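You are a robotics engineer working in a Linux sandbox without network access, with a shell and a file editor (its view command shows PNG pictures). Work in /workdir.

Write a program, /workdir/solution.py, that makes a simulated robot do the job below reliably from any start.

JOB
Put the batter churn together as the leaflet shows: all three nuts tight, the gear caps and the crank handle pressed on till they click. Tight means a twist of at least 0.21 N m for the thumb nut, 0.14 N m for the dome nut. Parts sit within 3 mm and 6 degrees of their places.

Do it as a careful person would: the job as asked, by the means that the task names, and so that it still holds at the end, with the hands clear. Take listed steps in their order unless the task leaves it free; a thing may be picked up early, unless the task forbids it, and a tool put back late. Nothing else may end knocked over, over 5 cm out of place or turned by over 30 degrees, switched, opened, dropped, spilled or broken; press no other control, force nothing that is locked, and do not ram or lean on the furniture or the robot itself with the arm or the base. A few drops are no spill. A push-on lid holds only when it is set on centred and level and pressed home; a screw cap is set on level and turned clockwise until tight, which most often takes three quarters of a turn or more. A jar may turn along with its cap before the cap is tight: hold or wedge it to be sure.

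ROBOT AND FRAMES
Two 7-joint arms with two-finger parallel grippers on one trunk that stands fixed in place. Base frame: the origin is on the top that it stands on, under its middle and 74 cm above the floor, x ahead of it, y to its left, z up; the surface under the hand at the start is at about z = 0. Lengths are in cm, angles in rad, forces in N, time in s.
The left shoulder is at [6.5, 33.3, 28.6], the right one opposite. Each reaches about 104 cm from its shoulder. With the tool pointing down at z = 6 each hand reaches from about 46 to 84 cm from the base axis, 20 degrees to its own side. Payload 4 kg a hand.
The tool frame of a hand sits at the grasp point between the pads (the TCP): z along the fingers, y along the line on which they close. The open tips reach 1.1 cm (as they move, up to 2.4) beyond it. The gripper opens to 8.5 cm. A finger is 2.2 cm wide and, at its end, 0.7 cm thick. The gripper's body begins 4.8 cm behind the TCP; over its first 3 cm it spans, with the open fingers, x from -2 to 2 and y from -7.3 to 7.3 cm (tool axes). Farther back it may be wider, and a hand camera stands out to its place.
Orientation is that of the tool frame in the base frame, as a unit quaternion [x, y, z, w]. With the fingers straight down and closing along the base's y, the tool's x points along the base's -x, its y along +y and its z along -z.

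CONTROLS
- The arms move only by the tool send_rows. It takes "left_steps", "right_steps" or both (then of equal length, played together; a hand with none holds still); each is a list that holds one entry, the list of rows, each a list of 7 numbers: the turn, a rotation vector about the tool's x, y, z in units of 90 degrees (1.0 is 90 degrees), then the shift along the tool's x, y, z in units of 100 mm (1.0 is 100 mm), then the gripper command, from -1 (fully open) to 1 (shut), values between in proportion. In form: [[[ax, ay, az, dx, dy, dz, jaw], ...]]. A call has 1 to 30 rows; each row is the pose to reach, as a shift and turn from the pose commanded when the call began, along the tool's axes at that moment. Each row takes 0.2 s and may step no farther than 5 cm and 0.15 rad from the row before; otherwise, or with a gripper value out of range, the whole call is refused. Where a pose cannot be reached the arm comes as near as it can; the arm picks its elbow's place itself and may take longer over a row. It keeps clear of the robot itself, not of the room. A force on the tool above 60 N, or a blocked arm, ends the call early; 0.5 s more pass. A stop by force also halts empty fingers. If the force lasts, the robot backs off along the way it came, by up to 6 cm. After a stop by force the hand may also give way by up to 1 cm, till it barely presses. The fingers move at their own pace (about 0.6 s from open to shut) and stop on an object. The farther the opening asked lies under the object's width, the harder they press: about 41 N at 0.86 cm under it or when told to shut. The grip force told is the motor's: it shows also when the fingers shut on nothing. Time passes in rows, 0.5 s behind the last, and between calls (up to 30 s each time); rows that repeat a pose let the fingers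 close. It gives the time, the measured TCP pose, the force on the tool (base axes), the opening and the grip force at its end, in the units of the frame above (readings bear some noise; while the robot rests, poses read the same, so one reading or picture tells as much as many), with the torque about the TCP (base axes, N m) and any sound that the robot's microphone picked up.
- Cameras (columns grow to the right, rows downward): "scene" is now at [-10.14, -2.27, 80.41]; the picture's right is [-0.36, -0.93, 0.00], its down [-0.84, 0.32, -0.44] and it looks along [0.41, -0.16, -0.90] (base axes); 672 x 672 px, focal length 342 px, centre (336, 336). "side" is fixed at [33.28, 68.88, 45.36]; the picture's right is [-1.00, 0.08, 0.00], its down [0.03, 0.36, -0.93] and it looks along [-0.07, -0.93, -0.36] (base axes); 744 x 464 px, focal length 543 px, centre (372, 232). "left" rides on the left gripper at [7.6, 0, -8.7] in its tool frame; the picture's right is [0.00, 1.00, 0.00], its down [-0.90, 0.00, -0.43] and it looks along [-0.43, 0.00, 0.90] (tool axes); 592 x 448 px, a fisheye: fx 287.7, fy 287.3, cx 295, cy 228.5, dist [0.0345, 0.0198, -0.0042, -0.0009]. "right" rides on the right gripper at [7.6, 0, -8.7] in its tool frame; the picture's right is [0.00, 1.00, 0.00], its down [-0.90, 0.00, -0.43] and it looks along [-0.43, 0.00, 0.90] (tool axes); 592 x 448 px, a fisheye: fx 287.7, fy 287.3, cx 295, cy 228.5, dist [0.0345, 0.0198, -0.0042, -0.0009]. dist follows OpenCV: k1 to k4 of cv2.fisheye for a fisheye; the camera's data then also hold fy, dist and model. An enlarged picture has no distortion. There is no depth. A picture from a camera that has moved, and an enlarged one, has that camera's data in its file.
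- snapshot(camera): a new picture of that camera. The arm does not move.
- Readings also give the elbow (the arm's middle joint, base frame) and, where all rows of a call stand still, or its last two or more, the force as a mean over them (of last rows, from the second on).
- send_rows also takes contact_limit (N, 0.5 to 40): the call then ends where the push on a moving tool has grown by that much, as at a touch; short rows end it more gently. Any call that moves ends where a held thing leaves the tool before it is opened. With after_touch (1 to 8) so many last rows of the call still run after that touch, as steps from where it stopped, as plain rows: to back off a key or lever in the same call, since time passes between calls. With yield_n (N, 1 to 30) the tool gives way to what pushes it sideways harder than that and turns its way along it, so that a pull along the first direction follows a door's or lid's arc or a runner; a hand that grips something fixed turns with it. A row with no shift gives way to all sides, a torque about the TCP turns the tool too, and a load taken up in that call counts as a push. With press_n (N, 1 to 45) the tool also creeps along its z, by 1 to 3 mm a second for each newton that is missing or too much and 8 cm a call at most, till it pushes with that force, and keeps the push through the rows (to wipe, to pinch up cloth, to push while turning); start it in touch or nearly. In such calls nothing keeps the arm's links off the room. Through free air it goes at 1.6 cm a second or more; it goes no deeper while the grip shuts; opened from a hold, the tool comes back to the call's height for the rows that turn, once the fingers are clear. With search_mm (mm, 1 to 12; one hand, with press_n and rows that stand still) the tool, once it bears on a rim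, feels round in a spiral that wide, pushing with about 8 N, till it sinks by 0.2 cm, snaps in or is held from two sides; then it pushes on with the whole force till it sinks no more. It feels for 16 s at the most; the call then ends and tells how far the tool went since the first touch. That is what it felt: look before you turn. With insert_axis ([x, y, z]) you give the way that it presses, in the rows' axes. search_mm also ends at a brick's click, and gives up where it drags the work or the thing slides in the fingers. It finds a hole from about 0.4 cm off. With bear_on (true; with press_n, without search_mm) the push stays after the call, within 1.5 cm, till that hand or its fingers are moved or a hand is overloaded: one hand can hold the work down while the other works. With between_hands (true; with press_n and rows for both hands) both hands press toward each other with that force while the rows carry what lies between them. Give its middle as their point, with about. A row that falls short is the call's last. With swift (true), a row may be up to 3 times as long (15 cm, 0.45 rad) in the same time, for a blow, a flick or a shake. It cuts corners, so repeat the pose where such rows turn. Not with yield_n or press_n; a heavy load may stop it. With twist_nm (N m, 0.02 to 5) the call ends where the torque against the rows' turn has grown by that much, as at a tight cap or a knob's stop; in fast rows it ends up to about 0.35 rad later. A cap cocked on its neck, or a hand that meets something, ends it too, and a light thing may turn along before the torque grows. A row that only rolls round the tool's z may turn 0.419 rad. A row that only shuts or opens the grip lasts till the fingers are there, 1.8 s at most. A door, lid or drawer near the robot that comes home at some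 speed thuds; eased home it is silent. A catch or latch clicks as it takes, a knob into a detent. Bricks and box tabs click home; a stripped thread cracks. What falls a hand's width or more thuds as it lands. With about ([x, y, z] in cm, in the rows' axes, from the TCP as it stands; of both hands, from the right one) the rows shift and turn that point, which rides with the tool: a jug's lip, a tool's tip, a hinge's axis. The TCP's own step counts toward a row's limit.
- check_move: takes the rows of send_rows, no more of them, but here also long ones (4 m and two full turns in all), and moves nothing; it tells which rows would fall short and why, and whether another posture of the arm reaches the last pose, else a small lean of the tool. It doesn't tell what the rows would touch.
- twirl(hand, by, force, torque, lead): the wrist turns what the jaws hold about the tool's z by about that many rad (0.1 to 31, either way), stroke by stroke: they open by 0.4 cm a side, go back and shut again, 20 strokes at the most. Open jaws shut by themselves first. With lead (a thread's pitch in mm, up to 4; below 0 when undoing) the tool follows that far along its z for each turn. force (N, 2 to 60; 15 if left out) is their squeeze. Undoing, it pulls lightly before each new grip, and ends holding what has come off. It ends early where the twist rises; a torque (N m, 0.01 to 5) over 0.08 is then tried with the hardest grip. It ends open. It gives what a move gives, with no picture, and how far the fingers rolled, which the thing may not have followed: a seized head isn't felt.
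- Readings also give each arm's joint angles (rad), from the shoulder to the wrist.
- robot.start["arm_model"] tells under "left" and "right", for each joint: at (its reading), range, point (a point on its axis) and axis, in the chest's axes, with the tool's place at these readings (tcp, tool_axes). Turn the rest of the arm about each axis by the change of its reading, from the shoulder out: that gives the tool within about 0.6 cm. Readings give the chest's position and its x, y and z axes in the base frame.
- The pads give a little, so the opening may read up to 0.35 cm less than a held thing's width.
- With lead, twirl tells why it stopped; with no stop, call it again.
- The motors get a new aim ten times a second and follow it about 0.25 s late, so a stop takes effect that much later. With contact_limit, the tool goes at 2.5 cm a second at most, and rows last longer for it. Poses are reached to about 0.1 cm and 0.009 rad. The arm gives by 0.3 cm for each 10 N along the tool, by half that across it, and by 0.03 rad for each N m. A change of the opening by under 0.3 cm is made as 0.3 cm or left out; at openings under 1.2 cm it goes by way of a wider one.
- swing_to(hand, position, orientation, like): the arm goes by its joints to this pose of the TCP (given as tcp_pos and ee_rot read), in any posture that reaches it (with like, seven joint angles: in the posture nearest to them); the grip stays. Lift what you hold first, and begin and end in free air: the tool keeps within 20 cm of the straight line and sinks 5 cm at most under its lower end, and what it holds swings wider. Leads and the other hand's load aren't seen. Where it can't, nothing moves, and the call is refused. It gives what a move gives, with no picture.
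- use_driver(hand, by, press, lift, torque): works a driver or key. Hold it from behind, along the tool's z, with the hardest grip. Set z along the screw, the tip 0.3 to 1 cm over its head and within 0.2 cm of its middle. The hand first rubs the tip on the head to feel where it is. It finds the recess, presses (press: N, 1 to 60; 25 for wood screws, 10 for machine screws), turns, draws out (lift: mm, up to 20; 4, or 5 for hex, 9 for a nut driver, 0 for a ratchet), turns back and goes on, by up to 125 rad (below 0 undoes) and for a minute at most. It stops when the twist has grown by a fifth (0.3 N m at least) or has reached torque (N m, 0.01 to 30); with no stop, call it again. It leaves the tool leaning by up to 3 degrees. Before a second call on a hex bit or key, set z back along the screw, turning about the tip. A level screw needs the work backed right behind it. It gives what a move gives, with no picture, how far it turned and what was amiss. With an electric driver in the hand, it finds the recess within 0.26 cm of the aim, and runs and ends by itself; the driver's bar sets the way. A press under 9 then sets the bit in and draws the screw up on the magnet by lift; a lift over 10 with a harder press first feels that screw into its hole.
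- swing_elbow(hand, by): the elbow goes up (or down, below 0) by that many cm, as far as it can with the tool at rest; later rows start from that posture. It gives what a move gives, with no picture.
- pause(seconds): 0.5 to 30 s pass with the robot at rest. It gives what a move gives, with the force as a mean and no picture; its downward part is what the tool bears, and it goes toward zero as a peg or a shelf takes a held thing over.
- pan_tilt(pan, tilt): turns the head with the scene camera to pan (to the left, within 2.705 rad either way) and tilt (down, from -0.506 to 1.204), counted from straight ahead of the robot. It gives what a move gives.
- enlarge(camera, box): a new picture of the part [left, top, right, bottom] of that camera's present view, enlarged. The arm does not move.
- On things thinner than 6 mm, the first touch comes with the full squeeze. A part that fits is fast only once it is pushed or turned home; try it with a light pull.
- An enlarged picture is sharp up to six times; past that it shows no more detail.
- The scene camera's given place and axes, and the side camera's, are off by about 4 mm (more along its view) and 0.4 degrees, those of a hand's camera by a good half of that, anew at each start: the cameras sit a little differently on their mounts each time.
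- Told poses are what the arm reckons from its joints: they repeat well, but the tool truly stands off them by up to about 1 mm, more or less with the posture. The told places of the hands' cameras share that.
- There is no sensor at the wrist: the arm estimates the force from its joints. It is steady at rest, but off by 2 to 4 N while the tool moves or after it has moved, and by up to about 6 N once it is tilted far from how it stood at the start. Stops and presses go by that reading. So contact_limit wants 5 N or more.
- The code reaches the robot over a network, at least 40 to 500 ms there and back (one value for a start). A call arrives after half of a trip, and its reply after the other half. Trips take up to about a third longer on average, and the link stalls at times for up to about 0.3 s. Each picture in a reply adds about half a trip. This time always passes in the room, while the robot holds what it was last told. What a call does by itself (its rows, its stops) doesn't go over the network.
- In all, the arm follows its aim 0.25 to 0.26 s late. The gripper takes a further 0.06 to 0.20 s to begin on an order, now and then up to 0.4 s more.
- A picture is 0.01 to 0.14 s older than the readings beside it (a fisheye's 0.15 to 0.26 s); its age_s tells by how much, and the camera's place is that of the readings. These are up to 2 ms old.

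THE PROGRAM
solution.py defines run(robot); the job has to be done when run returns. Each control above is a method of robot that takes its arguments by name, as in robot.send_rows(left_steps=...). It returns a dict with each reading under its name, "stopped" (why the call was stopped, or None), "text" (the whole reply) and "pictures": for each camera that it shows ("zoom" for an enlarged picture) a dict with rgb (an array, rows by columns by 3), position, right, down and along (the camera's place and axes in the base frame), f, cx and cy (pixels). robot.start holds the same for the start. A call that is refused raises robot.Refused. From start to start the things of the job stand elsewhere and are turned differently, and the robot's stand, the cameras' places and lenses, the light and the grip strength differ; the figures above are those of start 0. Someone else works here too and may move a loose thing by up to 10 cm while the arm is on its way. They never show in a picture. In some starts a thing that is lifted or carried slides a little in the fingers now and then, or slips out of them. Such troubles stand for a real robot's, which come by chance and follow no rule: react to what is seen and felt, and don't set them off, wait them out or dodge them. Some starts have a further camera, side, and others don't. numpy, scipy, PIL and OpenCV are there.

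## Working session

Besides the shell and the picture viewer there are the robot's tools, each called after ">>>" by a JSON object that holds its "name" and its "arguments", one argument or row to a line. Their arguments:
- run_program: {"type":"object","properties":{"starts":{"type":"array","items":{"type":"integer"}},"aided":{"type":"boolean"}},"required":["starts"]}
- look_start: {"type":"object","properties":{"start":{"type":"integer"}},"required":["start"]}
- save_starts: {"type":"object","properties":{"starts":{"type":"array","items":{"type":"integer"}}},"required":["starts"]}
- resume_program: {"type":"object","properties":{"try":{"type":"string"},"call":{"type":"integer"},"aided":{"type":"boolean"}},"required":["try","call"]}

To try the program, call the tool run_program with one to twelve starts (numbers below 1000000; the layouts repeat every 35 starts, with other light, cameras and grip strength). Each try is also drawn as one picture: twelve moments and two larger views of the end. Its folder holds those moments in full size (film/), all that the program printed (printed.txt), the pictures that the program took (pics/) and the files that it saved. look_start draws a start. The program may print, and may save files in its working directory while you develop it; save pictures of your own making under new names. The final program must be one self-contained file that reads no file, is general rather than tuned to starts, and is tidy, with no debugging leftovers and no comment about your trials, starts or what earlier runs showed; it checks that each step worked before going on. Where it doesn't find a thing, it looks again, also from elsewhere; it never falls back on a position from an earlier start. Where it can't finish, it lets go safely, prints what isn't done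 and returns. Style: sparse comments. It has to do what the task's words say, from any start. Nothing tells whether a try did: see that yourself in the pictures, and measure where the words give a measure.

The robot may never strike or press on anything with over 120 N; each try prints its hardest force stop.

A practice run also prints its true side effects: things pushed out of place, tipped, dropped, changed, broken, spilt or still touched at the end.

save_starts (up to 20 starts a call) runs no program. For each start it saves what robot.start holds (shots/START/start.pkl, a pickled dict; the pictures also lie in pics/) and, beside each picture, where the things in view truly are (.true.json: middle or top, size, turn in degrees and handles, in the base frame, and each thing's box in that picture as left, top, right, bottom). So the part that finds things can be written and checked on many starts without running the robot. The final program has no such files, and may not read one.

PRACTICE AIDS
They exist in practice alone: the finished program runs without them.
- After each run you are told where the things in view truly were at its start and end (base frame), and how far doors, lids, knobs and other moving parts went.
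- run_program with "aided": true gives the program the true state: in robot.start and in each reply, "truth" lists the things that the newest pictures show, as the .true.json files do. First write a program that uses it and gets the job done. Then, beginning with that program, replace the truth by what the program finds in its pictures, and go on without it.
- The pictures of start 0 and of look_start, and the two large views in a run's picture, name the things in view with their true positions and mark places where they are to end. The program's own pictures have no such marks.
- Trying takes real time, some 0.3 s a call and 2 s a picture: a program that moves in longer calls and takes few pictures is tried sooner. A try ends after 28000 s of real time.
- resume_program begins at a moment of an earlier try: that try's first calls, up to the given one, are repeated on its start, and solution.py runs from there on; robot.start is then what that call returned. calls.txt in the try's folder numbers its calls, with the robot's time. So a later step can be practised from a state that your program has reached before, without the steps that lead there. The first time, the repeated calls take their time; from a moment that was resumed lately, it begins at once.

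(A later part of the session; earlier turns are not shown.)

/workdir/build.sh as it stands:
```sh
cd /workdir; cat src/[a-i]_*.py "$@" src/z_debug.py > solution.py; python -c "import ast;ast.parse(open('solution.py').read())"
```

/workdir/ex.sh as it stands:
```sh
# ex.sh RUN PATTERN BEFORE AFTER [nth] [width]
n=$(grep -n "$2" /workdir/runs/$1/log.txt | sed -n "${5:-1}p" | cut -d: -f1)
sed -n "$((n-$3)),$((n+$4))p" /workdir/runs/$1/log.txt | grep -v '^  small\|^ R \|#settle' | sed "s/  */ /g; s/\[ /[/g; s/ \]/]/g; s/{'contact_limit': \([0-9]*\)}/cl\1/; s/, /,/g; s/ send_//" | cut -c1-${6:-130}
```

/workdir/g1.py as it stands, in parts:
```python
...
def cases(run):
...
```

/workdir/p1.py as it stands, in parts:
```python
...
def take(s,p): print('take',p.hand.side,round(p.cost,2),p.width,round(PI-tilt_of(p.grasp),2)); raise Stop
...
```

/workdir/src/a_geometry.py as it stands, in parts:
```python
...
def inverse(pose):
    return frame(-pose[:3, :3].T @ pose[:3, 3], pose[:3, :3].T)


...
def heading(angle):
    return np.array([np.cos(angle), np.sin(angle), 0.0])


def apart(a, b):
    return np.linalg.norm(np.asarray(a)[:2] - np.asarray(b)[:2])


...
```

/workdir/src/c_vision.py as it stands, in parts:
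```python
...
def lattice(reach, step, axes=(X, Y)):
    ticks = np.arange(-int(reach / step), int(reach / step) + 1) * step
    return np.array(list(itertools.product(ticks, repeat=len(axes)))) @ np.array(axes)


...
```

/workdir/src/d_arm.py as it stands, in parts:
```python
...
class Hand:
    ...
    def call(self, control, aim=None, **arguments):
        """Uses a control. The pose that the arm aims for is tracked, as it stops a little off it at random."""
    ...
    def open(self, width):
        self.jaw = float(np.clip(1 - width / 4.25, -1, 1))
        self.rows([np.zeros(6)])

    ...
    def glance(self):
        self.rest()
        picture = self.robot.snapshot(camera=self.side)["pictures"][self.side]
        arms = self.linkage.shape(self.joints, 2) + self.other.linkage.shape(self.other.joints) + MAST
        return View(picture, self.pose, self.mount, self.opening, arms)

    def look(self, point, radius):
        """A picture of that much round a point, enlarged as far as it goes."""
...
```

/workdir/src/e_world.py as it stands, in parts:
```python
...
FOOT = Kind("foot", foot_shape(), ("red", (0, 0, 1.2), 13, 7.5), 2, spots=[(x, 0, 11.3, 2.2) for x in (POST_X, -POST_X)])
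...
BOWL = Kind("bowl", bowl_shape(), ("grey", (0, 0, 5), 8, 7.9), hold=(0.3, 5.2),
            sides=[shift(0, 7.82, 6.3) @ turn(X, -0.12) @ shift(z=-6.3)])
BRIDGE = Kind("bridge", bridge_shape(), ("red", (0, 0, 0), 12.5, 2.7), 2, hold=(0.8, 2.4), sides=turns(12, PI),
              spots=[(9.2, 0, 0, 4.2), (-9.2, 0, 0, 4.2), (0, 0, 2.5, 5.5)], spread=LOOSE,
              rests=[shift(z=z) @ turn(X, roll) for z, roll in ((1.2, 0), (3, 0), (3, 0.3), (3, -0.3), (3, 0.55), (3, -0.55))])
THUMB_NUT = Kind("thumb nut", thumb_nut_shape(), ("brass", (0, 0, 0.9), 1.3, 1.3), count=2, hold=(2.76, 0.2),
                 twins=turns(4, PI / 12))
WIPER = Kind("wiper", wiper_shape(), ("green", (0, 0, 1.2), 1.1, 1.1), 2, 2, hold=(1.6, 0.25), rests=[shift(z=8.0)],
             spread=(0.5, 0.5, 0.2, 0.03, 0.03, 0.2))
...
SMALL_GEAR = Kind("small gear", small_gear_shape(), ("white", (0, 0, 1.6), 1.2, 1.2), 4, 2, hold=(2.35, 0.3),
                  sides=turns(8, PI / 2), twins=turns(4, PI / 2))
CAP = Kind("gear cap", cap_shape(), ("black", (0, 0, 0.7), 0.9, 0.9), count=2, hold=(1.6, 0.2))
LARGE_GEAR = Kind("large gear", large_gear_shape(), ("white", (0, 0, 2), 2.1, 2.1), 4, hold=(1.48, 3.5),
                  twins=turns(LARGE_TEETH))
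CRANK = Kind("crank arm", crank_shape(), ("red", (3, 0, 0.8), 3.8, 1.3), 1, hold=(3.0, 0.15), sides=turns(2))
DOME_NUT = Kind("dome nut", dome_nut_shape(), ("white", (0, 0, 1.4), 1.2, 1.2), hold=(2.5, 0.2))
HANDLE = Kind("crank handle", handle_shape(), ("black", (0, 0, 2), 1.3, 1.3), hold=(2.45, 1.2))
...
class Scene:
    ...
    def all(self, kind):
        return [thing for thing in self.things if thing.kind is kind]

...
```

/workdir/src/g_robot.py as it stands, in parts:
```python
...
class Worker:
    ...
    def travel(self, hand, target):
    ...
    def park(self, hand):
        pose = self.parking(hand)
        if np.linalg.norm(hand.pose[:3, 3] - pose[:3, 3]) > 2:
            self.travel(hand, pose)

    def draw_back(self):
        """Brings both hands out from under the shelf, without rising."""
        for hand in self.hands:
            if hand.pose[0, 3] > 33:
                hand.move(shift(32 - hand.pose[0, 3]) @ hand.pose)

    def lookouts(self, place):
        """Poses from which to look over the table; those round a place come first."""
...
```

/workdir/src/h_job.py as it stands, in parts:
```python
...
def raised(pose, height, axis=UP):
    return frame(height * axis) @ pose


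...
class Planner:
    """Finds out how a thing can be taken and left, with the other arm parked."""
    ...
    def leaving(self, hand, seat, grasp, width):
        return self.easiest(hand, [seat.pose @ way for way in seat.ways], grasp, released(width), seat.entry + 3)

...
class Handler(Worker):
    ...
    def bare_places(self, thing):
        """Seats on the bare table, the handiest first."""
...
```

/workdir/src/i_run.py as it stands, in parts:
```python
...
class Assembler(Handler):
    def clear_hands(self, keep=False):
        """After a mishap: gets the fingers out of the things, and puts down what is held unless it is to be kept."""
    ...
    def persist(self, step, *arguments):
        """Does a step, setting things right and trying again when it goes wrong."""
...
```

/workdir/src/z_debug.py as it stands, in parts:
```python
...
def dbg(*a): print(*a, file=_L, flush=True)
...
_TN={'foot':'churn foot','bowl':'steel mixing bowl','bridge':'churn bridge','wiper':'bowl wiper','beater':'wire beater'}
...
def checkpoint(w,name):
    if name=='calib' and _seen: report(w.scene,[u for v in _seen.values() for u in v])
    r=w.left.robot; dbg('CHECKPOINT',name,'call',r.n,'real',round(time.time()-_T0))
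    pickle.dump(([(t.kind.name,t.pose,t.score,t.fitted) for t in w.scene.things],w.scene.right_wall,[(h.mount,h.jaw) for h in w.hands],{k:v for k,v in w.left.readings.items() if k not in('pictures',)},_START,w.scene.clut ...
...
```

```bash
cd /workdir; mkdir -p src_bak3; cp src/*.py src_bak3/; cat > src/x_drop.py <<'EOF'

def run(robot):
    import pickle
    a = Assembler(robot); a.draw_back(); a.persist(a.explore, FOOT)
    for hand in (a.right, a.left): a.persist(a.calibrate, hand)
    checkpoint(a, 'calib')
    rng = np.random.default_rng(int(abs(robot.start['left_tcp_pos'][0]) * 100)); cases = []
    order = [t for k in (WIPER, CAP, HANDLE, DOME_NUT, SMALL_GEAR, THUMB_NUT, LARGE_GEAR, CRANK, BRIDGE, BOWL) for t in a.scene.all(k)]
    for thing in order:
        try:
            plan = Planner(a, thing).plan(thing.pose, None, thing.kind.usual)
            if not plan: continue
            hand = plan.hand
            try: a.take(plan)
            except Trouble as e:
                dbg('TROUBLE', e)
                if not hand.load: a.clear_hands(); continue
            planner = Planner(a, thing)
            for place in a.bare_places(thing):
                goal = planner.leaving(hand, place, inverse(hand.grip), hand.span)[1]
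                if goal is not None: break
            h = rng.uniform(5, 17); a.travel(hand, raised(goal, h))
            hand.load = None; step = inverse(hand.aim)[:3, :3] @ heading(rng.uniform(0, 7)) * 2.5
            hand.call('send_rows', None, **{hand.side + '_steps': [[[0, 0, 0, *map(float, step * k / 10), hand.jaw if k < 2 else -1.0] for k in (1, 2, 3)]]}); hand.jaw = -1.0
            hand.call('pause', None, seconds=3)
            a.scene.things.remove(thing); views = []; name = _TN.get(thing.kind.name, thing.kind.name); at = goal[:3, 3]; t = None
            for k, (hd, pose) in zip(range(3), a.lookouts(at * (1, 1, 0))):
                a.park(hd.other); a.travel(hd, pose); hd.open(8.5); g = hd.glance()
                ts = [u for u in hd.readings.get('truth', []) if u['name'] == name and not any(np.linalg.norm(o.middle - u['centre']) < 1.2 for o in a.scene.all(thing.kind))
                      and not any(c['truth'] and np.linalg.norm(np.subtract(c['truth']['centre'], u['centre'])) < 1 for c in cases)]
                t = min(ts, key=lambda u: apart(u['centre'], at), default=t)
                views.append((g.n, hd.look(np.array(t['centre']), thing.kind.radius + 3).n if t else None))
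            dbg('DROP', thing.kind.name, round(h, 1), t and (t['centre'], t['yaw'], t['tilt'], round(apart(t['centre'], at), 1)), views)
            cases.append(dict(kind=thing.kind.name, at=at, truth=t, views=views, things=[(o.kind.name, o.pose, o.score) for o in a.scene.things]))
            if t: a.scene.clutter = np.r_[a.scene.clutter, lattice(thing.kind.radius, 0.9) + np.array(t['centre']) * (1, 1, 0)]
            pickle.dump(cases, open('cases.pkl', 'wb'))
        except Trouble as e:
            dbg('TROUBLE', e)
            try: a.clear_hands()
            except Trouble: pass
EOF
sh build.sh src/x_drop.py; cat ed.py; cat g1.py
```

```text
def sub(p,a,b,n=1):
    s=open('/workdir/src/'+p).read(); assert a in s,(p,a); assert n==0 or s.count(a)==n,(p,a,s.count(a)); open('/workdir/src/'+p,'w').write(s.replace(a,b))
def between(p,a,b,new):
    s=open('/workdir/src/'+p).read(); i=s.index(a); j=s.index(b,i) if b else len(s); open('/workdir/src/'+p,'w').write(s[:i]+new+s[j:])
exec(open('lib.py').read())
import re,sys
K={k.name:k for k in LARGE+SMALL}
TN={'foot':'churn foot','bowl':'steel mixing bowl','bridge':'churn bridge','wiper':'bowl wiper','beater':'wire beater'}
def cases(run):
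    out=[];kind=None;pos=None;tcp=None;first=False
    T=[l for l in open(f'runs/{run}/truth.txt')]
    for l in open(f'runs/{run}/log.txt'):
        m=re.match(r'far (.*?) \d',l)
        if m: kind=K[m[1]]
        if l.startswith('near'): pos=np.array(re.search(r'\[(.*)\]',l)[1].split(),float)
        m=re.match(r'   #(\d+) t\d+ (\w) send_ 1r j1.00 +\[(.*?)\]',l)
        if m: tcp=np.array(m[3].split(','),float); first=True; side=m[2]; n=int(m[1])
        if l.startswith('held') and first:
            first=False
            nm=TN.get(kind.name,kind.name); c=[]
            for t in T:
                mm=re.match(r'(\d+) (.*?) \[(.*)\] (\S+) (\S+)',t)
                if mm[2]==nm and n<=int(mm[1])<=n+3: c.append((np.array(mm[3].split(','),float),float(mm[4])))
            if not c: continue
            yaw=min(c,key=lambda c:np.linalg.norm(c[0][:2]-pos[:2]))[1]
            out.append((kind,side,int(l.split()[1]),pos,tcp,np.radians(yaw)))
    return out
if __name__=='__main__':
  rows={}
  for s in (0,1,2,4,5,6,7,8):
    run=f'022_start{s}'
    for kind,side,n,pos,tcp,yaw in cases(run):
        if kind in (BEATER,BRIDGE,BOWL): continue
        v=V(run,n); p=pos+v.tool[:3,3]-tcp
        fit=locate(kind.shape,[v],[upright(p,yaw+k) for k in (np.arange(-.13,.14,.065) if kind is THUMB_NUT else [0,PI/2] if kind is WIPER else [0])],lattice(.3,.1,np.eye(3)),.1,(.3,.3,.3,.004,.004,.1),keep=5)
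        d=fit.pose[:3,3]-p; sight=unit(p-v.eye)
        rows.setdefault(kind.name,[]).append(f'{s}{side} {d@sight*10:+.1f}/{np.linalg.norm(d-(d@sight)*sight)*10:.1f}({fit.score:.2f})')
  for k,r in rows.items(): print(k,' '.join(r))
```

>>> {"name": "run_program", "arguments": {
  "starts": [44,46,47,49,50],
  "aided": true
}}

```text
start 44: the program ran to its end; ended at 1042 s after 557 calls; force stops 0; side effects: mx bridge is still touched; picture: runs/024_start44/film.png
truly, at the start (base frame, cm): churn foot middle [30.1, -18.8, 6.3], turned -98.0 degrees; steel mixing bowl middle [42.9, 6.8, 3.8], turned -88.0 degrees; churn bridge middle [17.0, 14.5, 4.8], turned -106.0 degrees; wire beater middle [48.3, -33.1, 1.6], turned -142.0 degrees; bowl wiper middle [41.1, -55.9, 5.3], turned -72.0 degrees; small gear middle [17.7, -40.4, 1.3], turned -88.0 degrees; wire beater middle [55.0, -47.9, 1.8], turned -93.0 degrees; bowl wiper middle [42.7, -61.1, 5.3], turned -72.0 degrees; small gear middle [17.8, -46.0, 1.3], turned -88.0 degrees; large gear middle [26.3, -51.6, 2.7], turned -88.0 degrees; crank arm middle [24.3, -60.6, 1.7], turned -88.0 degrees; gear cap middle [23.0, -40.3, 1.1], turned -88.0 degrees; thumb nut middle [18.0, -51.6, 1.0], turned -88.0 degrees; gear cap middle [23.1, -45.2, 1.1], turned -88.0 degrees; thumb nut middle [18.2, -57.4, 1.0], turned -88.0 degrees; crank handle middle [18.4, -63.0, 2.2], turned -88.0 degrees
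truly, at the end (base frame, cm): churn foot middle [30.1, -18.8, 6.3], turned -98.0 degrees; steel mixing bowl middle [42.9, 6.8, 3.8], turned -88.0 degrees; churn bridge middle [17.0, 14.6, 9.3], turned -106.0 degrees; wire beater middle [49.3, -35.0, 1.7], turned -151.0 degrees; bowl wiper middle [59.0, -70.1, 0.6], turned -154.0 degrees; small gear middle [1.7, 2.6, 1.1], turned -78.0 degrees; wire beater middle [55.0, -47.9, 1.8], turned -93.0 degrees; bowl wiper middle [42.7, -10.5, 0.6], turned 8.0 degrees; small gear middle [17.5, -22.2, 0.9], turned -104.0 degrees; large gear middle [49.5, -25.1, 2.3], turned -89.0 degrees; crank arm middle [55.6, -57.1, 1.3], turned 0.0 degrees; gear cap middle [46.5, -9.1, 0.7], turned -22.0 degrees; thumb nut middle [41.4, -25.8, 0.6], turned 104.0 degrees; gear cap middle [52.4, -11.4, 0.7], turned 156.0 degrees; thumb nut middle [41.5, -34.4, 0.6], turned -134.0 degrees; crank handle middle [37.4, -30.3, 1.1], turned -4.0 degrees
ValueError: matmul: Input operand 1 does not have enough dimensions (has 0, gufunc core with signature (n?,k),(k,m?)->(n?,m?) requires 1)

start 46: the program ran to its end; ended at 1013 s after 534 calls; force stops 0; side effects: mx bowl is still touched; picture: runs/024_start46/film.png
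truly, at the start (base frame, cm): churn foot middle [25.2, 15.5, 6.3], turned -94.0 degrees; steel mixing bowl middle [34.5, 52.9, 3.8], turned -116.0 degrees; churn bridge middle [16.1, 46.3, 5.3], turned -86.0 degrees; wire beater middle [51.0, -22.9, 1.6], turned 149.0 degrees; bowl wiper middle [40.3, -14.0, 5.3], turned -83.0 degrees; small gear middle [18.9, -4.4, 1.3], turned -86.0 degrees; wire beater middle [27.8, -39.7, 1.6], turned 118.0 degrees; bowl wiper middle [41.0, -19.5, 5.3], turned -83.0 degrees; small gear middle [19.2, -10.0, 1.3], turned -86.0 degrees; large gear middle [27.9, -15.4, 2.7], turned -86.0 degrees; crank arm middle [26.1, -24.4, 1.7], turned -86.0 degrees; gear cap middle [24.2, -4.1, 1.1], turned -86.0 degrees; thumb nut middle [19.6, -15.6, 1.0], turned -86.0 degrees; gear cap middle [24.5, -9.1, 1.1], turned -86.0 degrees; thumb nut middle [19.9, -21.4, 1.0], turned -86.0 degrees; crank handle middle [20.3, -27.0, 2.2], turned -86.0 degrees
truly, at the end (base frame, cm): churn foot middle [25.2, 15.5, 6.3], turned -94.0 degrees; steel mixing bowl middle [34.6, 53.2, 8.2], turned -115.0 degrees; churn bridge middle [62.5, 61.3, 3.7], turned -66.0 degrees; wire beater middle [51.0, -22.9, 1.6], turned 149.0 degrees; bowl wiper middle [47.4, 42.2, 0.8], turned -92.0 degrees; small gear middle [34.9, 15.9, 0.9], turned -1.0 degrees; wire beater middle [27.8, -39.7, 1.6], turned 118.0 degrees; bowl wiper middle [30.9, -23.5, 1.3], turned -139.0 degrees; small gear middle [44.7, -6.3, 0.9], turned 173.0 degrees; large gear middle [24.1, -10.9, 2.7], turned -86.0 degrees; crank arm middle [26.1, -24.4, 1.7], turned -86.0 degrees; gear cap middle [40.3, 11.2, 0.8], turned -78.0 degrees; thumb nut middle [56.2, -7.9, 0.6], turned -124.0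 degrees; gear cap middle [38.7, 8.0, 0.7], turned -21.0 degrees; thumb nut middle [46.3, -12.8, 0.6], turned -122.0 degrees; crank handle middle [46.7, -18.9, 1.8], turned -37.0 degrees
ValueError: matmul: Input operand 1 does not have enough dimensions (has 0, gufunc core with signature (n?,k),(k,m?)->(n?,m?) requires 1)

start 47: the program ran to its end; ended at 231 s after 116 calls; force stops 0; side effects: mx wiper0 is still touched; picture: runs/024_start47/film.png
truly, at the start (base frame, cm): churn foot middle [37.1, 9.7, 6.3], turned -107.0 degrees; steel mixing bowl middle [43.4, 36.1, 3.8], turned -103.0 degrees; churn bridge middle [18.0, 19.0, 3.7], turned 78.0 degrees; wire beater middle [58.0, -35.9, 1.6], turned 167.0 degrees; bowl wiper middle [46.4, -24.0, 5.3], turned -90.0 degrees; small gear middle [27.6, -10.0, 1.3], turned -90.0 degrees; wire beater middle [11.1, -12.3, 1.6], turned -176.0 degrees; bowl wiper middle [46.4, -29.5, 5.3], turned -90.0 degrees; small gear middle [27.6, -15.6, 1.3], turned -90.0 degrees; large gear middle [35.9, -21.5, 2.7], turned -90.0 degrees; crank arm middle [33.6, -30.4, 1.7], turned -90.0 degrees; gear cap middle [32.9, -10.0, 1.1], turned -90.0 degrees; thumb nut middle [27.6, -21.2, 1.0], turned -90.0 degrees; gear cap middle [32.9, -15.0, 1.1], turned -90.0 degrees; thumb nut middle [27.6, -27.0, 1.0], turned -90.0 degrees; crank handle middle [27.6, -32.6, 2.2], turned -90.0 degrees
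truly, at the end (base frame, cm): churn foot middle [37.1, 9.7, 6.3], turned -107.0 degrees; steel mixing bowl middle [43.4, 36.1, 3.8], turned -103.0 degrees; churn bridge middle [18.0, 19.0, 3.7], turned 78.0 degrees; wire beater middle [58.0, -35.9, 1.6], turned 167.0 degrees; bowl wiper middle [46.4, -24.0, 10.3], turned -92.0 degrees; small gear middle [27.6, -10.0, 1.3], turned -90.0 degrees; wire beater middle [11.1, -12.3, 1.6], turned -176.0 degrees; bowl wiper middle [46.4, -29.5, 5.3], turned -90.0 degrees; small gear middle [27.6, -15.6, 1.3], turned -90.0 degrees; large gear middle [35.9, -21.5, 2.7], turned -90.0 degrees; crank arm middle [33.6, -30.4, 1.7], turned -90.0 degrees; gear cap middle [32.9, -10.0, 1.1], turned -90.0 degrees; thumb nut middle [27.6, -21.2, 1.0], turned -90.0 degrees; gear cap middle [32.9, -15.0, 1.1], turned -90.0 degrees; thumb nut middle [27.6, -27.0, 1.0], turned -90.0 degrees; crank handle middle [27.6, -32.6, 2.2], turned -90.0 degrees
ValueError: matmul: Input operand 1 does not have enough dimensions (has 0, gufunc core with signature (n?,k),(k,m?)->(n?,m?) requires 1)

start 49: the program ran to its end; ended at 1128 s after 524 calls; force stops 0; side effects: none; picture: runs/024_start49/film.png
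truly, at the start (base frame, cm): churn foot middle [30.0, 16.4, 6.3], turned 175.0 degrees; steel mixing bowl middle [38.2, 38.5, 3.8], turned -87.0 degrees; churn bridge middle [18.0, 49.3, 4.4], turned -121.0 degrees; wire beater middle [20.8, -0.2, 1.6], turned -129.0 degrees; bowl wiper middle [44.0, -26.7, 5.3], turned -95.0 degrees; small gear middle [25.4, -8.5, 1.3], turned -89.0 degrees; wire beater middle [59.0, -22.0, 1.6], turned -7.0 degrees; bowl wiper middle [43.5, -32.2, 5.3], turned -95.0 degrees; small gear middle [25.5, -14.1, 1.3], turned -89.0 degrees; large gear middle [33.9, -20.0, 2.7], turned -89.0 degrees; crank arm middle [31.7, -28.9, 1.7], turned -89.0 degrees; gear cap middle [30.7, -8.5, 1.1], turned -89.0 degrees; thumb nut middle [25.6, -19.7, 1.0], turned -89.0 degrees; gear cap middle [30.8, -13.5, 1.1], turned -89.0 degrees; thumb nut middle [25.6, -25.5, 1.0], turned -89.0 degrees; crank handle middle [25.7, -31.1, 2.2], turned -89.0 degrees
truly, at the end (base frame, cm): churn foot middle [30.0, 16.4, 6.3], turned 175.0 degrees; steel mixing bowl middle [40.5, 42.0, 3.8], turned -96.0 degrees; churn bridge middle [62.6, 60.9, 3.7], turned -22.0 degrees; wire beater middle [20.6, -0.3, 1.6], turned -133.0 degrees; bowl wiper middle [43.0, -41.1, 0.8], turned -164.0 degrees; small gear middle [33.4, -2.6, 0.9], turned -92.0 degrees; wire beater middle [59.0, -22.0, 1.6], turned -7.0 degrees; bowl wiper middle [44.4, -3.6, 0.6], turned 176.0 degrees; small gear middle [35.6, -3.7, 1.1], turned 87.0 degrees; large gear middle [50.8, 2.5, 2.3], turned -91.0 degrees; crank arm middle [25.4, -24.7, 1.7], turned -88.0 degrees; gear cap middle [26.6, -3.6, 0.7], turned -151.0 degrees; thumb nut middle [30.8, 4.4, 0.6], turned -142.0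 degrees; gear cap middle [38.5, 1.9, 0.7], turned 55.0 degrees; thumb nut middle [15.1, -11.2, 0.6], turned -159.0 degrees; crank handle middle [21.2, -18.1, 1.7], turned -31.0 degrees

start 50: the program ran to its end; ended at 954 s after 490 calls; force stops 0; side effects: mx stand tipped; mx bridge is still touched; picture: runs/024_start50/film.png
truly, at the start (base frame, cm): churn foot middle [35.2, -4.9, 6.3], turned -92.0 degrees; steel mixing bowl middle [41.3, 22.1, 3.8], turned -83.0 degrees; churn bridge middle [16.4, 14.0, 5.3], turned -122.0 degrees; wire beater middle [47.7, -4.6, 1.8], turned -7.0 degrees; bowl wiper middle [47.8, -41.5, 5.3], turned -82.0 degrees; small gear middle [25.7, -27.6, 1.3], turned -87.0 degrees; wire beater middle [43.6, -18.1, 1.8], turned 99.0 degrees; bowl wiper middle [48.5, -47.0, 5.3], turned -82.0 degrees; small gear middle [26.0, -33.2, 1.3], turned -87.0 degrees; large gear middle [34.6, -38.6, 2.7], turned -87.0 degrees; crank arm middle [32.8, -47.6, 1.7], turned -87.0 degrees; gear cap middle [31.0, -27.3, 1.1], turned -87.0 degrees; thumb nut middle [26.3, -38.8, 1.0], turned -87.0 degrees; gear cap middle [31.2, -32.3, 1.1], turned -87.0 degrees; thumb nut middle [26.6, -44.5, 1.0], turned -87.0 degrees; crank handle middle [26.9, -50.1, 2.2], turned -87.0 degrees
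truly, at the end (base frame, cm): churn foot middle [35.2, -4.9, 6.3], turned -92.0 degrees; steel mixing bowl middle [41.3, 22.1, 3.8], turned -83.0 degrees; churn bridge middle [16.3, 14.0, 9.8], turned -123.0 degrees; wire beater middle [47.7, -4.6, 1.8], turned -7.0 degrees; bowl wiper middle [41.4, -44.7, 2.6], turned -75.0 degrees; small gear middle [15.6, -21.4, 0.9], turned -87.0 degrees; wire beater middle [43.6, -18.1, 1.8], turned 99.0 degrees; bowl wiper middle [68.8, -33.5, 0.6], turned 97.0 degrees; small gear middle [24.4, -14.4, 0.9], turned -91.0 degrees; large gear middle [60.6, -39.2, 2.3], turned -89.0 degrees; crank arm middle [64.9, -59.2, 1.3], turned -166.0 degrees; gear cap middle [22.4, -12.7, 0.7], turned -78.0 degrees; thumb nut middle [24.0, -20.4, 0.6], turned -109.0 degrees; gear cap middle [26.7, -15.9, 0.7], turned 148.0 degrees; thumb nut middle [26.6, -44.5, 1.0], turned -87.0 degrees; crank handle middle [53.2, -64.1, 1.1], turned -67.0 degrees
ValueError: matmul: Input operand 1 does not have enough dimensions (has 0, gufunc core with signature (n?,k),(k,m?)->(n?,m?) requires 1)
```

```bash
cd /workdir; for r in runs/024*; do echo $r; grep "^DROP\|^TROUBLE" $r/log.txt | sed 's/ \[(.*//' | cut -c1-90; done; tail -12 runs/024_start47/log.txt | cut -c1-160; grep -n "STOP\|thud" runs/024_start50/log.txt | cut -c1-200 | head -20; grep "R leaflet\|walls" runs/024_start50/log.txt
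```

```text
runs/024_start44
DROP wiper 12.4 ([42.7, -10.5, 0.6], 8.0, 85, 10.8)
DROP wiper 5.2 ([59.0, -70.1, 0.6], -154.0, 85, 10.3)
DROP gear cap 16.7 ([46.5, -9.1, 0.7], -22.0, 180, 11.8)
DROP gear cap 14.3 ([52.4, -11.4, 0.7], 156.0, 180, 12.0)
DROP crank handle 5.6 ([37.4, -30.3, 1.1], -4.0, 83, 7.8)
DROP dome nut 14.7 None
DROP small gear 6.6 ([1.7, 2.6, 1.1], -78.0, 90, 26.1)
DROP small gear 7.1 ([17.5, -22.2, 0.9], -104.0, 0, 4.6)
DROP thumb nut 16.9 ([41.5, -34.4, 0.6], -134.0, 0, 5.7)
DROP thumb nut 12.2 ([41.4, -25.8, 0.6], 104.0, 180, 2.1)
DROP large gear 5.2 ([49.5, -25.1, 2.3], -89.0, 0, 4.4)
DROP crank arm 10.4 ([55.6, -57.1, 1.3], 0.0, 0, 4.1)
runs/024_start46
DROP wiper 10.4 ([30.9, -23.4, 1.3], -139.0, 91, 14.7)
DROP wiper 15.2 ([47.4, 42.2, 0.8], -92.0, 88, 12.5)
DROP gear cap 13.8 ([40.3, 11.2, 0.8], -78.0, 90, 2.5)
DROP gear cap 5.2 ([38.7, 8.0, 0.7], -21.0, 0, 3.4)
DROP crank handle 14.9 ([46.7, -18.9, 1.8], -37.0, 0, 4.2)
DROP dome nut 8.4 None
DROP small gear 9.5 ([44.7, -6.3, 0.9], 173.0, 0, 4.2)
DROP small gear 15.0 ([34.9, 15.9, 0.9], -1.0, 0, 4.6)
DROP thumb nut 9.0 ([56.2, -7.9, 0.6], -124.0, 0, 5.3)
DROP thumb nut 11.6 ([46.3, -12.8, 0.6], -122.0, 0, 7.6)
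TROUBLE the large gear is not where it was
TROUBLE the fingers met something at the crank arm
DROP bridge 6.2 ([62.5, 61.3, 3.7], -66.0, 0, 2.7)
runs/024_start47
runs/024_start49
DROP wiper 13.0 ([44.4, -3.6, 0.6], 176.0, 85, 3.6)
DROP wiper 16.1 ([43.0, -41.1, 0.8], -164.0, 88, 13.7)
DROP gear cap 10.5 ([26.6, -3.6, 0.7], -151.0, 180, 7.3)
DROP gear cap 7.3 ([32.2, 3.0, 0.7], -91.0, 0, 3.1)
DROP crank handle 16.9 ([21.2, -18.1, 1.7], -31.0, 121, 4.8)
DROP dome nut 16.6 None
DROP small gear 9.6 ([33.3, -2.2, 0.9], -94.0, 0, 3.4)
DROP small gear 11.4 ([35.3, -1.3, 1.1], -86.0, 90, 9.3)
DROP thumb nut 7.0 ([15.1, -11.2, 0.6], -159.0, 0, 2.8)
DROP thumb nut 6.3 ([30.8, 4.4, 0.6], -142.0, 0, 4.1)
DROP large gear 8.4 ([50.8, 2.5, 2.3], -91.0, 0, 4.5)
TROUBLE the crank arm is not where it was
DROP bridge 5.1 ([62.6, 60.9, 3.7], -22.0, 0, 6.6)
DROP bowl 13.0 ([40.5, 42.0, 3.8], -96.0, 0, 2.7)
runs/024_start50
DROP wiper 9.0 ([68.8, -33.5, 0.6], 97.0, 85, 8.0)
DROP gear cap 15.5 ([22.4, -12.7, 0.7], -78.0, 0, 5.0)
DROP gear cap 14.7 ([26.7, -15.9, 0.7], 148.0, 180, 3.4)
DROP crank handle 15.9 ([53.2, -64.1, 1.1], -67.0, 83, 18.8)
DROP dome nut 12.8 None
DROP small gear 12.4 ([15.6, -21.4, 0.9], -87.0, 0, 4.2)
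DROP small gear 8.5 ([24.4, -14.4, 0.9], -91.0, 0, 5.0)
DROP thumb nut 5.2 ([24.0, -20.4, 0.6], -109.0, 0, 3.1)
DROP large gear 13.2 ([60.6, -39.2, 2.3], -89.0, 0, 4.8)
DROP crank arm 11.4 ([64.9, -59.2, 1.3], -166.0, 90, 5.4)
   #115 t231 l pause  {'seconds': 0.5} [15.07, 56.29, 35.04] F [-0.1, 0.9, 0.6] w 8.52 0.0   hardest press of base, trunk or arm so far: 34 N
held 68 [0.62, 0.73, 0.78] 1 [-0.08 -0.41 -0.   -0.05  0.17 -0.11]
    try: _run(spy)
  File "solution.py", line 1989, in run
    h = rng.uniform(5, 17); a.travel(hand, raised(goal, h))
  File "solution.py", line 1412, in raised
    return frame(height * axis) @ pose
           ~~~~~~~~~~~~~~~~~~~~~^~~~~~
ValueError: matmul: Input operand 1 does not have enough dimensions (has 0, gufunc core with signature (n?,k),(k,m?)->(n?,m?) requires 1)

CHECKPOINT end call 116 real 342
real 342 cpu 79 calls 116 pics 67
133:   #136 t290 r send_ 3r j-1.00  [64.65, -38.18, 20.17] F [0.5, 0.2, 2.0] w 8.51 0.1  STOP row 3 (right hand): the arm was blocked (hand on something outside); the commanded pose is now the measure
170:   #174 t368 l send_ 3r j-1.00  [24.73, -11.76, 18.02] F [0.0, -0.8, -1.6] w 8.51 0.1   heard: thud | stops so far: 1
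205:   #211 t443 l send_ 3r j-1.00  [25.11, -10.57, 17.23] F [1.7, -2.9, -2.4] w 8.51 0.0   heard: thud | stops so far: 1
238:   #246 t510 r send_ 3r j-1.00  [61.67, -55.4, 19.42] F [0.0, -0.9, 0.6] w 8.51 0.0   heard: thud | stops so far: 1
267:   #278 t556 r send_ 3r j-1.00  [15.0, -1.44, 15.25] F [1.9, 0.6, 0.7] w 8.51 0.0   heard: thud | stops so far: 1
300:   #310 t628 l send_ 3r j-1.00  [15.63, -21.52, 14.95] F [-1.1, -0.8, -0.9] w 8.49 0.0   left hand out of reach, approached as far as the arm can: row 2 (row 2: the arm would meet the other arm; s
402:   #418 t841 r send_ 3r j-1.00  [62.62, -40.98, 19.06] F [0.5, 1.6, 1.6] w 8.51 0.0   heard: thud | stops so far: 1
439:   #453 t906 r send_ 3r j-1.00  [65.68, -58.79, 13.67] F [-26.4, 32.0, 3.8] w 8.33 0.1   heard: thud | stops so far: 1
 R leaflet [63.9 -5.3 13.5] 0.83 
walls (74.36276280458802, -64.00000000000023)
```

View /workdir/runs/024_start50/film.png

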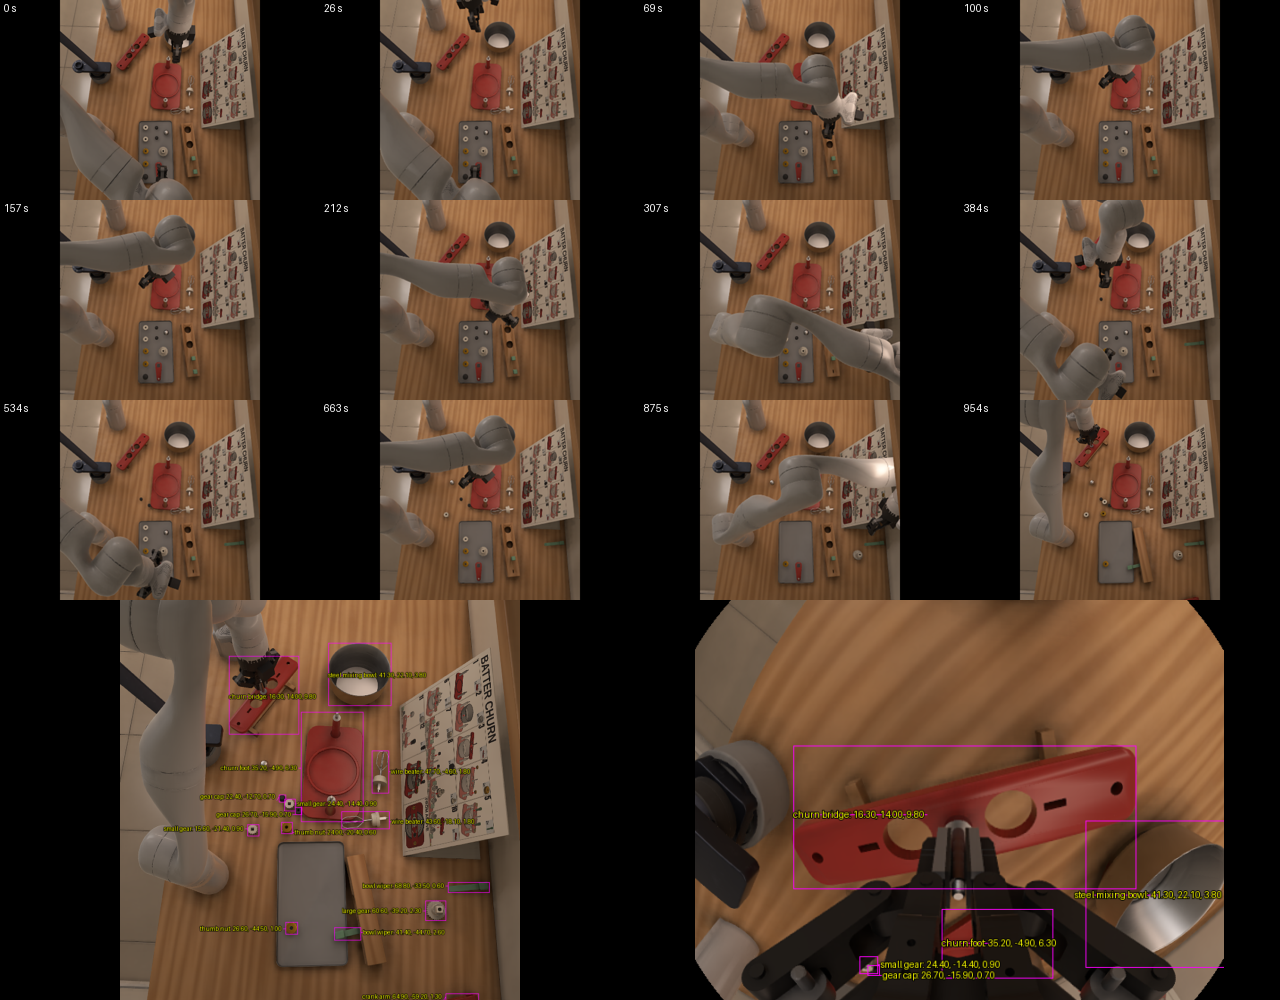

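```bash
cd /workdir; grep -c "hardest press" runs/02[234]*/log.txt | grep -v ":0"; sh ex.sh 024_start47 "hardest press" 7 1 1 170; echo; sh ex.sh 024_start50 "#453 " 3 22 1 150; grep "R rack\|R tray" runs/024_start50/log.txt runs/024_start47/log.txt
```

```text
runs/022_start6/log.txt:13
runs/024_start47/log.txt:48

 #452 t905 r swing [63.51,-53.97,13.8] F [1.0,0.2,0.5] w 2.99 42.5 stops so far: 1
LEFT 453 crank arm [64.9,-59.2,1.3] -166.0 90
TRUTH 453 crank arm [66.1,-54.0,12.6] 0.0 0 -> [64.9,-59.2,1.3] -166.0 90
 #453 t906 r 3r j-1.00 [65.68,-58.79,13.67] F [-26.4,32.0,3.8] w 8.33 0.1 heard: thud | stops so far: 1
 #454 t910 l pause {'seconds': 3} [15.09,56.3,34.96] F [0.4,-2.0,-0.7] w 8.51 0.1 stops so far: 1
 #455 t912 r swing [56.94,-51.6,29.01] F [0.3,0.7,1.1] w 8.51 0.1 stops so far: 1
 #456 t913 r 1r j-1.00 [56.94,-51.59,29.01] F [0.3,0.7,1.1] w 8.51 0.0 stops so far: 1
 #457 t914 l pause {'seconds': 0.5} [15.08,56.3,34.96] F [0.3,-1.9,-0.8] w 8.51 0.0 stops so far: 1
 #460 t918 r swing [41.93,-32.93,30.05] F [0.4,0.8,1.6] w 8.51 0.0 stops so far: 1
 #461 t920 r swing [44.03,-29.97,33.97] F [0.8,-0.4,1.8] w 8.51 0.0 stops so far: 1
 #462 t920 r 1r j-1.00 [44.01,-29.99,33.99] F [0.8,-0.3,1.9] w 8.51 0.1 stops so far: 1
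 #463 t922 l pause {'seconds': 0.5} [15.08,56.31,34.96] F [0.2,-1.9,-0.6] w 8.51 0.1 stops so far: 1
 #466 t925 r swing [31.97,-48.0,34.04] F [1.8,1.9,1.2] w 8.51 0.0 stops so far: 1
 #467 t926 r 1r j-1.00 [32.0,-47.98,34.02] F [1.8,1.8,1.2] w 8.51 0.0 stops so far: 1
 #468 t927 l pause {'seconds': 0.5} [15.08,56.3,34.96] F [0.2,-1.9,-0.7] w 8.51 0.1 stops so far: 1
DROP crank arm 11.4 ([64.9,-59.2,1.3],-166.0,90,5.4) [(156,157),(158,159),(160,161)]
 #471 t930 r 1r j0.41 [32.0,-47.99,34.02] F [2.0,1.2,1.4] w 2.48 0.0 stops so far: 1
 #472 t934 r swing [43.16,-20.32,27.48] F [2.1,0.2,0.9] w 2.48 0.1 stops so far: 1
 #473 t937 r swing [22.02,10.92,17.07] F [0.7,-0.1,0.9] w 2.48 0.0 stops so far: 1
 #474 t938 l pause {'seconds': 0.5} [15.08,56.3,34.96] F [0.0,-1.5,-0.5] w 8.51 0.0 stops so far: 1
far bridge 162 0.47 365 [0.06 0.01 0.18 0.07 0.01 -0.]
 #478 t941 r 4r j0.41 [15.12,14.49,13.32] F [-0.9,2.0,1.8] w 2.48 0.0 stops so far: 1
 #479 t942 l pause {'seconds': 0.5} [15.09,56.3,34.96] F [0.0,-1.4,-0.4] w 8.51 0.0 stops so far: 1
near 167 0.45 674 0.47 [16.35 14.02 2.77] tilt 0.114
 #483 t945 r 2r j0.41 [16.0,13.99,11.79] F [-0.5,0.8,1.2] w 2.48 0.0 stops so far: 1
 #484 t948 r 11r j0.41 cl9 [16.01,14.24,7.68] F [0.6,0.4,1.3] w 2.48 0.0 stops so far: 1
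runs/024_start50/log.txt: R tray [ 31.2 -38.1   0.9] 0.59 
runs/024_start50/log.txt: R rack [ 47.3 -37.2   2. ] 0.72 
runs/024_start47/log.txt: R tray [ 32.5 -20.9   0.5] 0.61 
runs/024_start47/log.txt: R rack [ 46.4 -19.5   2. ] 0.75 sed: invalid option -- '5'
Usage: sed [OPTION]... {script-only-if-no-other-script} [input-file]...

  -n, --quiet, --silent
                 suppress automatic printing of pattern space
      --debug
                 annotate program execution
  -e script, --expression=script
                 add the script to the commands to be executed
  -f script-file, --file=script-file
                 add the contents of script-file to the commands to be executed
  --follow-symlinks
                 follow symlinks when processing in place
  -i[SUFFIX], --in-place[=SUFFIX]
                 edit files in place (makes backup if SUFFIX supplied)
  -l N, --line-length=N
                 specify the desired line-wrap length for the 'l' command
  --posix
                 disable all GNU extensions.
  -E, -r, --regexp-extended
                 use extended regular expressions in the script
                 (for portability use POSIX -E).
  -s, --separate
                 consider files as separate rather than as a single,
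                 continuous long stream.
      --sandbox
                 operate in sandbox mode (disable e/r/w commands).
  -u, --unbuffered
                 load minimal amounts of data from the input files and flush
                 the output buffers more often
  -z, --null-data
                 separate lines by NUL characters
      --help     display this help and exit
      --version  output version information and exit

If no -e, --expression, -f, or --file option is given, then the first
non-option argument is taken as the sed script to interpret.  All
remaining arguments are names of input files; if no input files are
specified, then the standard input is read.

GNU sed home page: <https://www.gnu.org/software/sed/>.
General help using GNU software: <https://www.gnu.org/gethelp/>.
```

```bash
cd /workdir; n=$(grep -n "hardest press" runs/024_start47/log.txt | head -1 | cut -d: -f1); sed -n "$((n-4)),$((n))p" runs/024_start47/log.txt | cut -c1-220;  n=$(grep -n "hardest press" runs/022_start6/log.txt | head -1 | cut -d: -f1); sed -n "$((n-3)),$((n))p" runs/022_start6/log.txt | cut -c1-220; grep -n "TRUTH.*wiper" runs/024_start50/log.txt | cut -c1-150; grep "R leaflet\|walls" runs/024_start47/log.txt; sh ex.sh 024_start50 "#136 " 0 16 1 150
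```

```text
   #361 t1054 r send_ 10r j0.62 {'contact_limit': 15} [43.5, -1.24, 19.55] F [-1.8, -1.8, -2.3] w 1.59 0.0   
TROUBLE no hand can bring the beater to its place
   #362 t1074 r send_ 1r j0.62  [43.48, -1.22, 19.57] F [-1.8, -1.8, -2.3] w 1.59 0.2   
   #363 t1077 r send_ 10r j0.62 {'contact_limit': 15} [46.66, -2.35, 22.11] F [1.1, -1.6, -2.5] w 1.59 0.1  STOP row 10 (right hand): the arm was blocked (forearm on something outside); the commanded pose is now the meas
132:TRUTH 136 bowl wiper [63.0, -39.0, 13.7] -1.0 0 -> [68.8, -33.5, 0.7] 97.0 88
134:TRUTH 137 bowl wiper [68.8, -33.5, 0.7] 97.0 88 -> [68.8, -33.5, 0.6] 97.0 85
418:TRUTH 439 bowl wiper [47.8, -41.5, 5.3] -82.0 0 -> [44.3, -42.2, 5.9] -80.0 37
422:TRUTH 442 bowl wiper [44.3, -42.2, 5.9] -80.0 37 -> [41.8, -44.7, 3.9] -75.0 79
424:TRUTH 443 bowl wiper [41.8, -44.7, 3.9] -75.0 79 -> [41.9, -44.7, 4.0] -75.0 77
428:TRUTH 446 bowl wiper [41.9, -44.7, 4.0] -75.0 77 -> [41.4, -44.7, 2.6] -75.0 93
 R leaflet [62.6  0.1 13.5] 0.79 
walls (73.12510256624347, -48.10000000000038)
 #136 t290 r 3r j-1.00 [64.65,-38.18,20.17] F [0.5,0.2,2.0] w 8.51 0.1 STOP row 3 (right hand): the arm was blocked (hand on something outside); the c
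TRUTH 137 bowl wiper [68.8,-33.5,0.7] 97.0 88 -> [68.8,-33.5,0.6] 97.0 85
 #137 t293 l pause {'seconds': 3} [15.04,56.32,35.01] F [1.5,-0.6,-0.6] w 8.51 0.1 stops so far: 1
 #138 t296 r swing [56.07,-38.26,29.03] F [2.0,0.4,1.9] w 8.51 0.1 stops so far: 1
 #139 t297 r 1r j-1.00 [56.08,-38.25,28.98] F [2.0,0.4,1.8] w 8.51 0.1 stops so far: 1
 #140 t298 l pause {'seconds': 0.5} [15.04,56.31,35.01] F [1.5,-0.6,-0.3] w 8.51 0.1 stops so far: 1
 #143 t306 r swing [53.57,-39.05,28.38] F [0.7,-0.1,0.3] w 8.51 0.0 stops so far: 1
 #144 t308 r swing [62.54,-46.01,28.96] F [0.6,1.3,1.9] w 8.51 0.0 stops so far: 1
 #145 t309 r 1r j-1.00 [62.52,-45.98,29.0] F [-1.0,0.9,1.9] w 8.51 0.1 stops so far: 1
 #146 t310 l pause {'seconds': 0.5} [15.05,56.31,35.01] F [1.4,-0.6,-0.4] w 8.51 0.0 stops so far: 1
 #149 t314 r swing [55.0,-41.94,31.25] F [0.5,1.1,1.4] w 8.51 0.1 stops so far: 1
 #150 t324 r swing [63.99,-32.1,29.04] F [0.8,0.0,1.1] w 8.51 0.1 stops so far: 1
 #151 t325 r 1r j-1.00 [63.98,-32.11,29.04] F [0.8,0.0,1.1] w 8.51 0.0 stops so far: 1
 #152 t326 l pause {'seconds': 0.5} [15.04,56.32,35.01] F [1.5,-0.5,-0.3] w 8.51 0.0 stops so far: 1
DROP wiper 9.0 ([68.8,-33.5,0.6],97.0,85,8.0) [(78,79),(80,81),(82,83)]
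 #155 t332 r swing [50.23,-29.63,29.01] F [1.2,-0.8,0.2] w 8.51 0.0 stops so far: 1
 #156 t338 r swing [26.63,-47.08,35.03] F [1.0,-0.1,1.2] w 8.51 0.0 stops so far: 1sed: invalid option -- '2'
Usage: sed [OPTION]... {script-only-if-no-other-script} [input-file]...

  -n, --quiet, --silent
                 suppress automatic printing of pattern space
      --debug
                 annotate program execution
  -e script, --expression=script
                 add the script to the commands to be executed
  -f script-file, --file=script-file
                 add the contents of script-file to the commands to be executed
  --follow-symlinks
                 follow symlinks when processing in place
  -i[SUFFIX], --in-place[=SUFFIX]
                 edit files in place (makes backup if SUFFIX supplied)
  -l N, --line-length=N
                 specify the desired line-wrap length for the 'l' command
  --posix
                 disable all GNU extensions.
  -E, -r, --regexp-extended
                 use extended regular expressions in the script
                 (for portability use POSIX -E).
  -s, --separate
                 consider files as separate rather than as a single,
                 continuous long stream.
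      --sandbox
                 operate in sandbox mode (disable e/r/w commands).
  -u, --unbuffered
                 load minimal amounts of data from the input files and flush
                 the output buffers more often
  -z, --null-data
                 separate lines by NUL characters
      --help     display this help and exit
      --version  output version information and exit

If no -e, --expression, -f, or --file option is given, then the first
non-option argument is taken as the sed script to interpret.  All
remaining arguments are names of input files; if no input files are
specified, then the standard input is read.

GNU sed home page: <https://www.gnu.org/software/sed/>.
General help using GNU software: <https://www.gnu.org/gethelp/>.
```

```bash
cd /workdir; head -5 runs/024_start47/log.txt | cut -c1-330; sh ex.sh 024_start50 "TRUTH 439" 9 6 1 150; grep -n "#363 " runs/022_start6/log.txt | cut -c200-400
```

```text
   #1 t3 l send_ 9r j-1.00  [31.96, 0.62, 28.12] F [-0.6, -0.4, -1.6] w 8.52 0.0   
   #2 t4 r send_ 2r j-1.00  [32.02, -29.73, 40.72] F [0.0, 0.2, -0.6] w 8.52 0.0   the right upper arm leant on something, up to 33 N | hardest press of base, trunk or arm so far: 33 N
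   #3 t12 l swing   [30.04, 32.06, 33.97] F [-0.2, -1.6, 0.0] w 8.52 0.0   the right upper arm leant on something, up to 34 N | hardest press of base, trunk or arm so far: 34 N
   #4 t13 l pause  {'seconds': 0.5} [30.04, 32.04, 33.95] F [0.0, -1.5, 0.3] w 8.52 0.0   the right upper arm leant on something, up to 28 N | hardest press of base, trunk or arm so far: 34 N
  large foot [37.2 10.1] 0.76 197
 #427 t860 r swing [56.73,-43.07,28.95] F [-0.8,2.0,2.1] w 8.51 0.1 stops so far: 1
 #428 t861 r 1r j-1.00 [56.71,-43.04,28.98] F [-0.8,2.0,2.1] w 8.51 0.0 stops so far: 1
 #429 t862 l pause {'seconds': 0.5} [15.08,56.3,34.96] F [0.3,-1.7,-0.8] w 8.51 0.0 stops so far: 1
 #432 t875 r swing [62.84,-31.21,27.84] F [1.7,-0.5,-0.3] w 8.51 0.0 stops so far: 1
 #433 t877 r swing [57.58,-29.01,29.03] F [1.7,-0.7,1.0] w 8.51 0.1 stops so far: 1
 #434 t878 r 1r j-1.00 [57.6,-29.01,29.0] F [1.8,-0.8,0.9] w 8.51 0.0 stops so far: 1
 #435 t879 l pause {'seconds': 0.5} [15.08,56.31,34.96] F [0.5,-1.6,-0.6] w 8.51 0.1 stops so far: 1
DROP large gear 13.2 ([60.6,-39.2,2.3],-89.0,0,4.8) [(147,148),(149,150),(151,152)]
 #438 t881 r 1r j-0.11 [57.6,-29.02,29.01] F [1.7,-0.8,0.9] w 4.71 0.0 stops so far: 1
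TRUTH 439 bowl wiper [47.8,-41.5,5.3] -82.0 0 -> [44.3,-42.2,5.9] -80.0 37
 #439 t885 r swing [39.69,-41.26,10.05] F [-0.6,4.0,5.7] w 4.97 0.6 stops so far: 1
 #440 t886 l pause {'seconds': 0.5} [15.08,56.31,34.96] F [0.6,-1.8,-0.7] w 8.51 0.0 stops so far: 1
far crank arm 153 0.62 133 [0.05 -0.23 -0.06 0. 0. -0.]
TRUTH 442 bowl wiper [44.3,-42.2,5.9] -80.0 37 -> [41.8,-44.7,3.9] -75.0 79
 #442 t888 r 4r j-0.11 [32.54,-44.88,4.32] F [1.3,1.5,1.4] w 4.71 0.1 stops so far: 1
TRUTH 443 bowl wiper [41.8,-44.7,3.9] -75.0 79 -> [41.9,-44.7,4.0] -75.0 77
nded pose is now the measured one the right forearm leant on something, up to 44 N | hardest press of base, trunk or arm so far: 36 N | stops so far: 1
```

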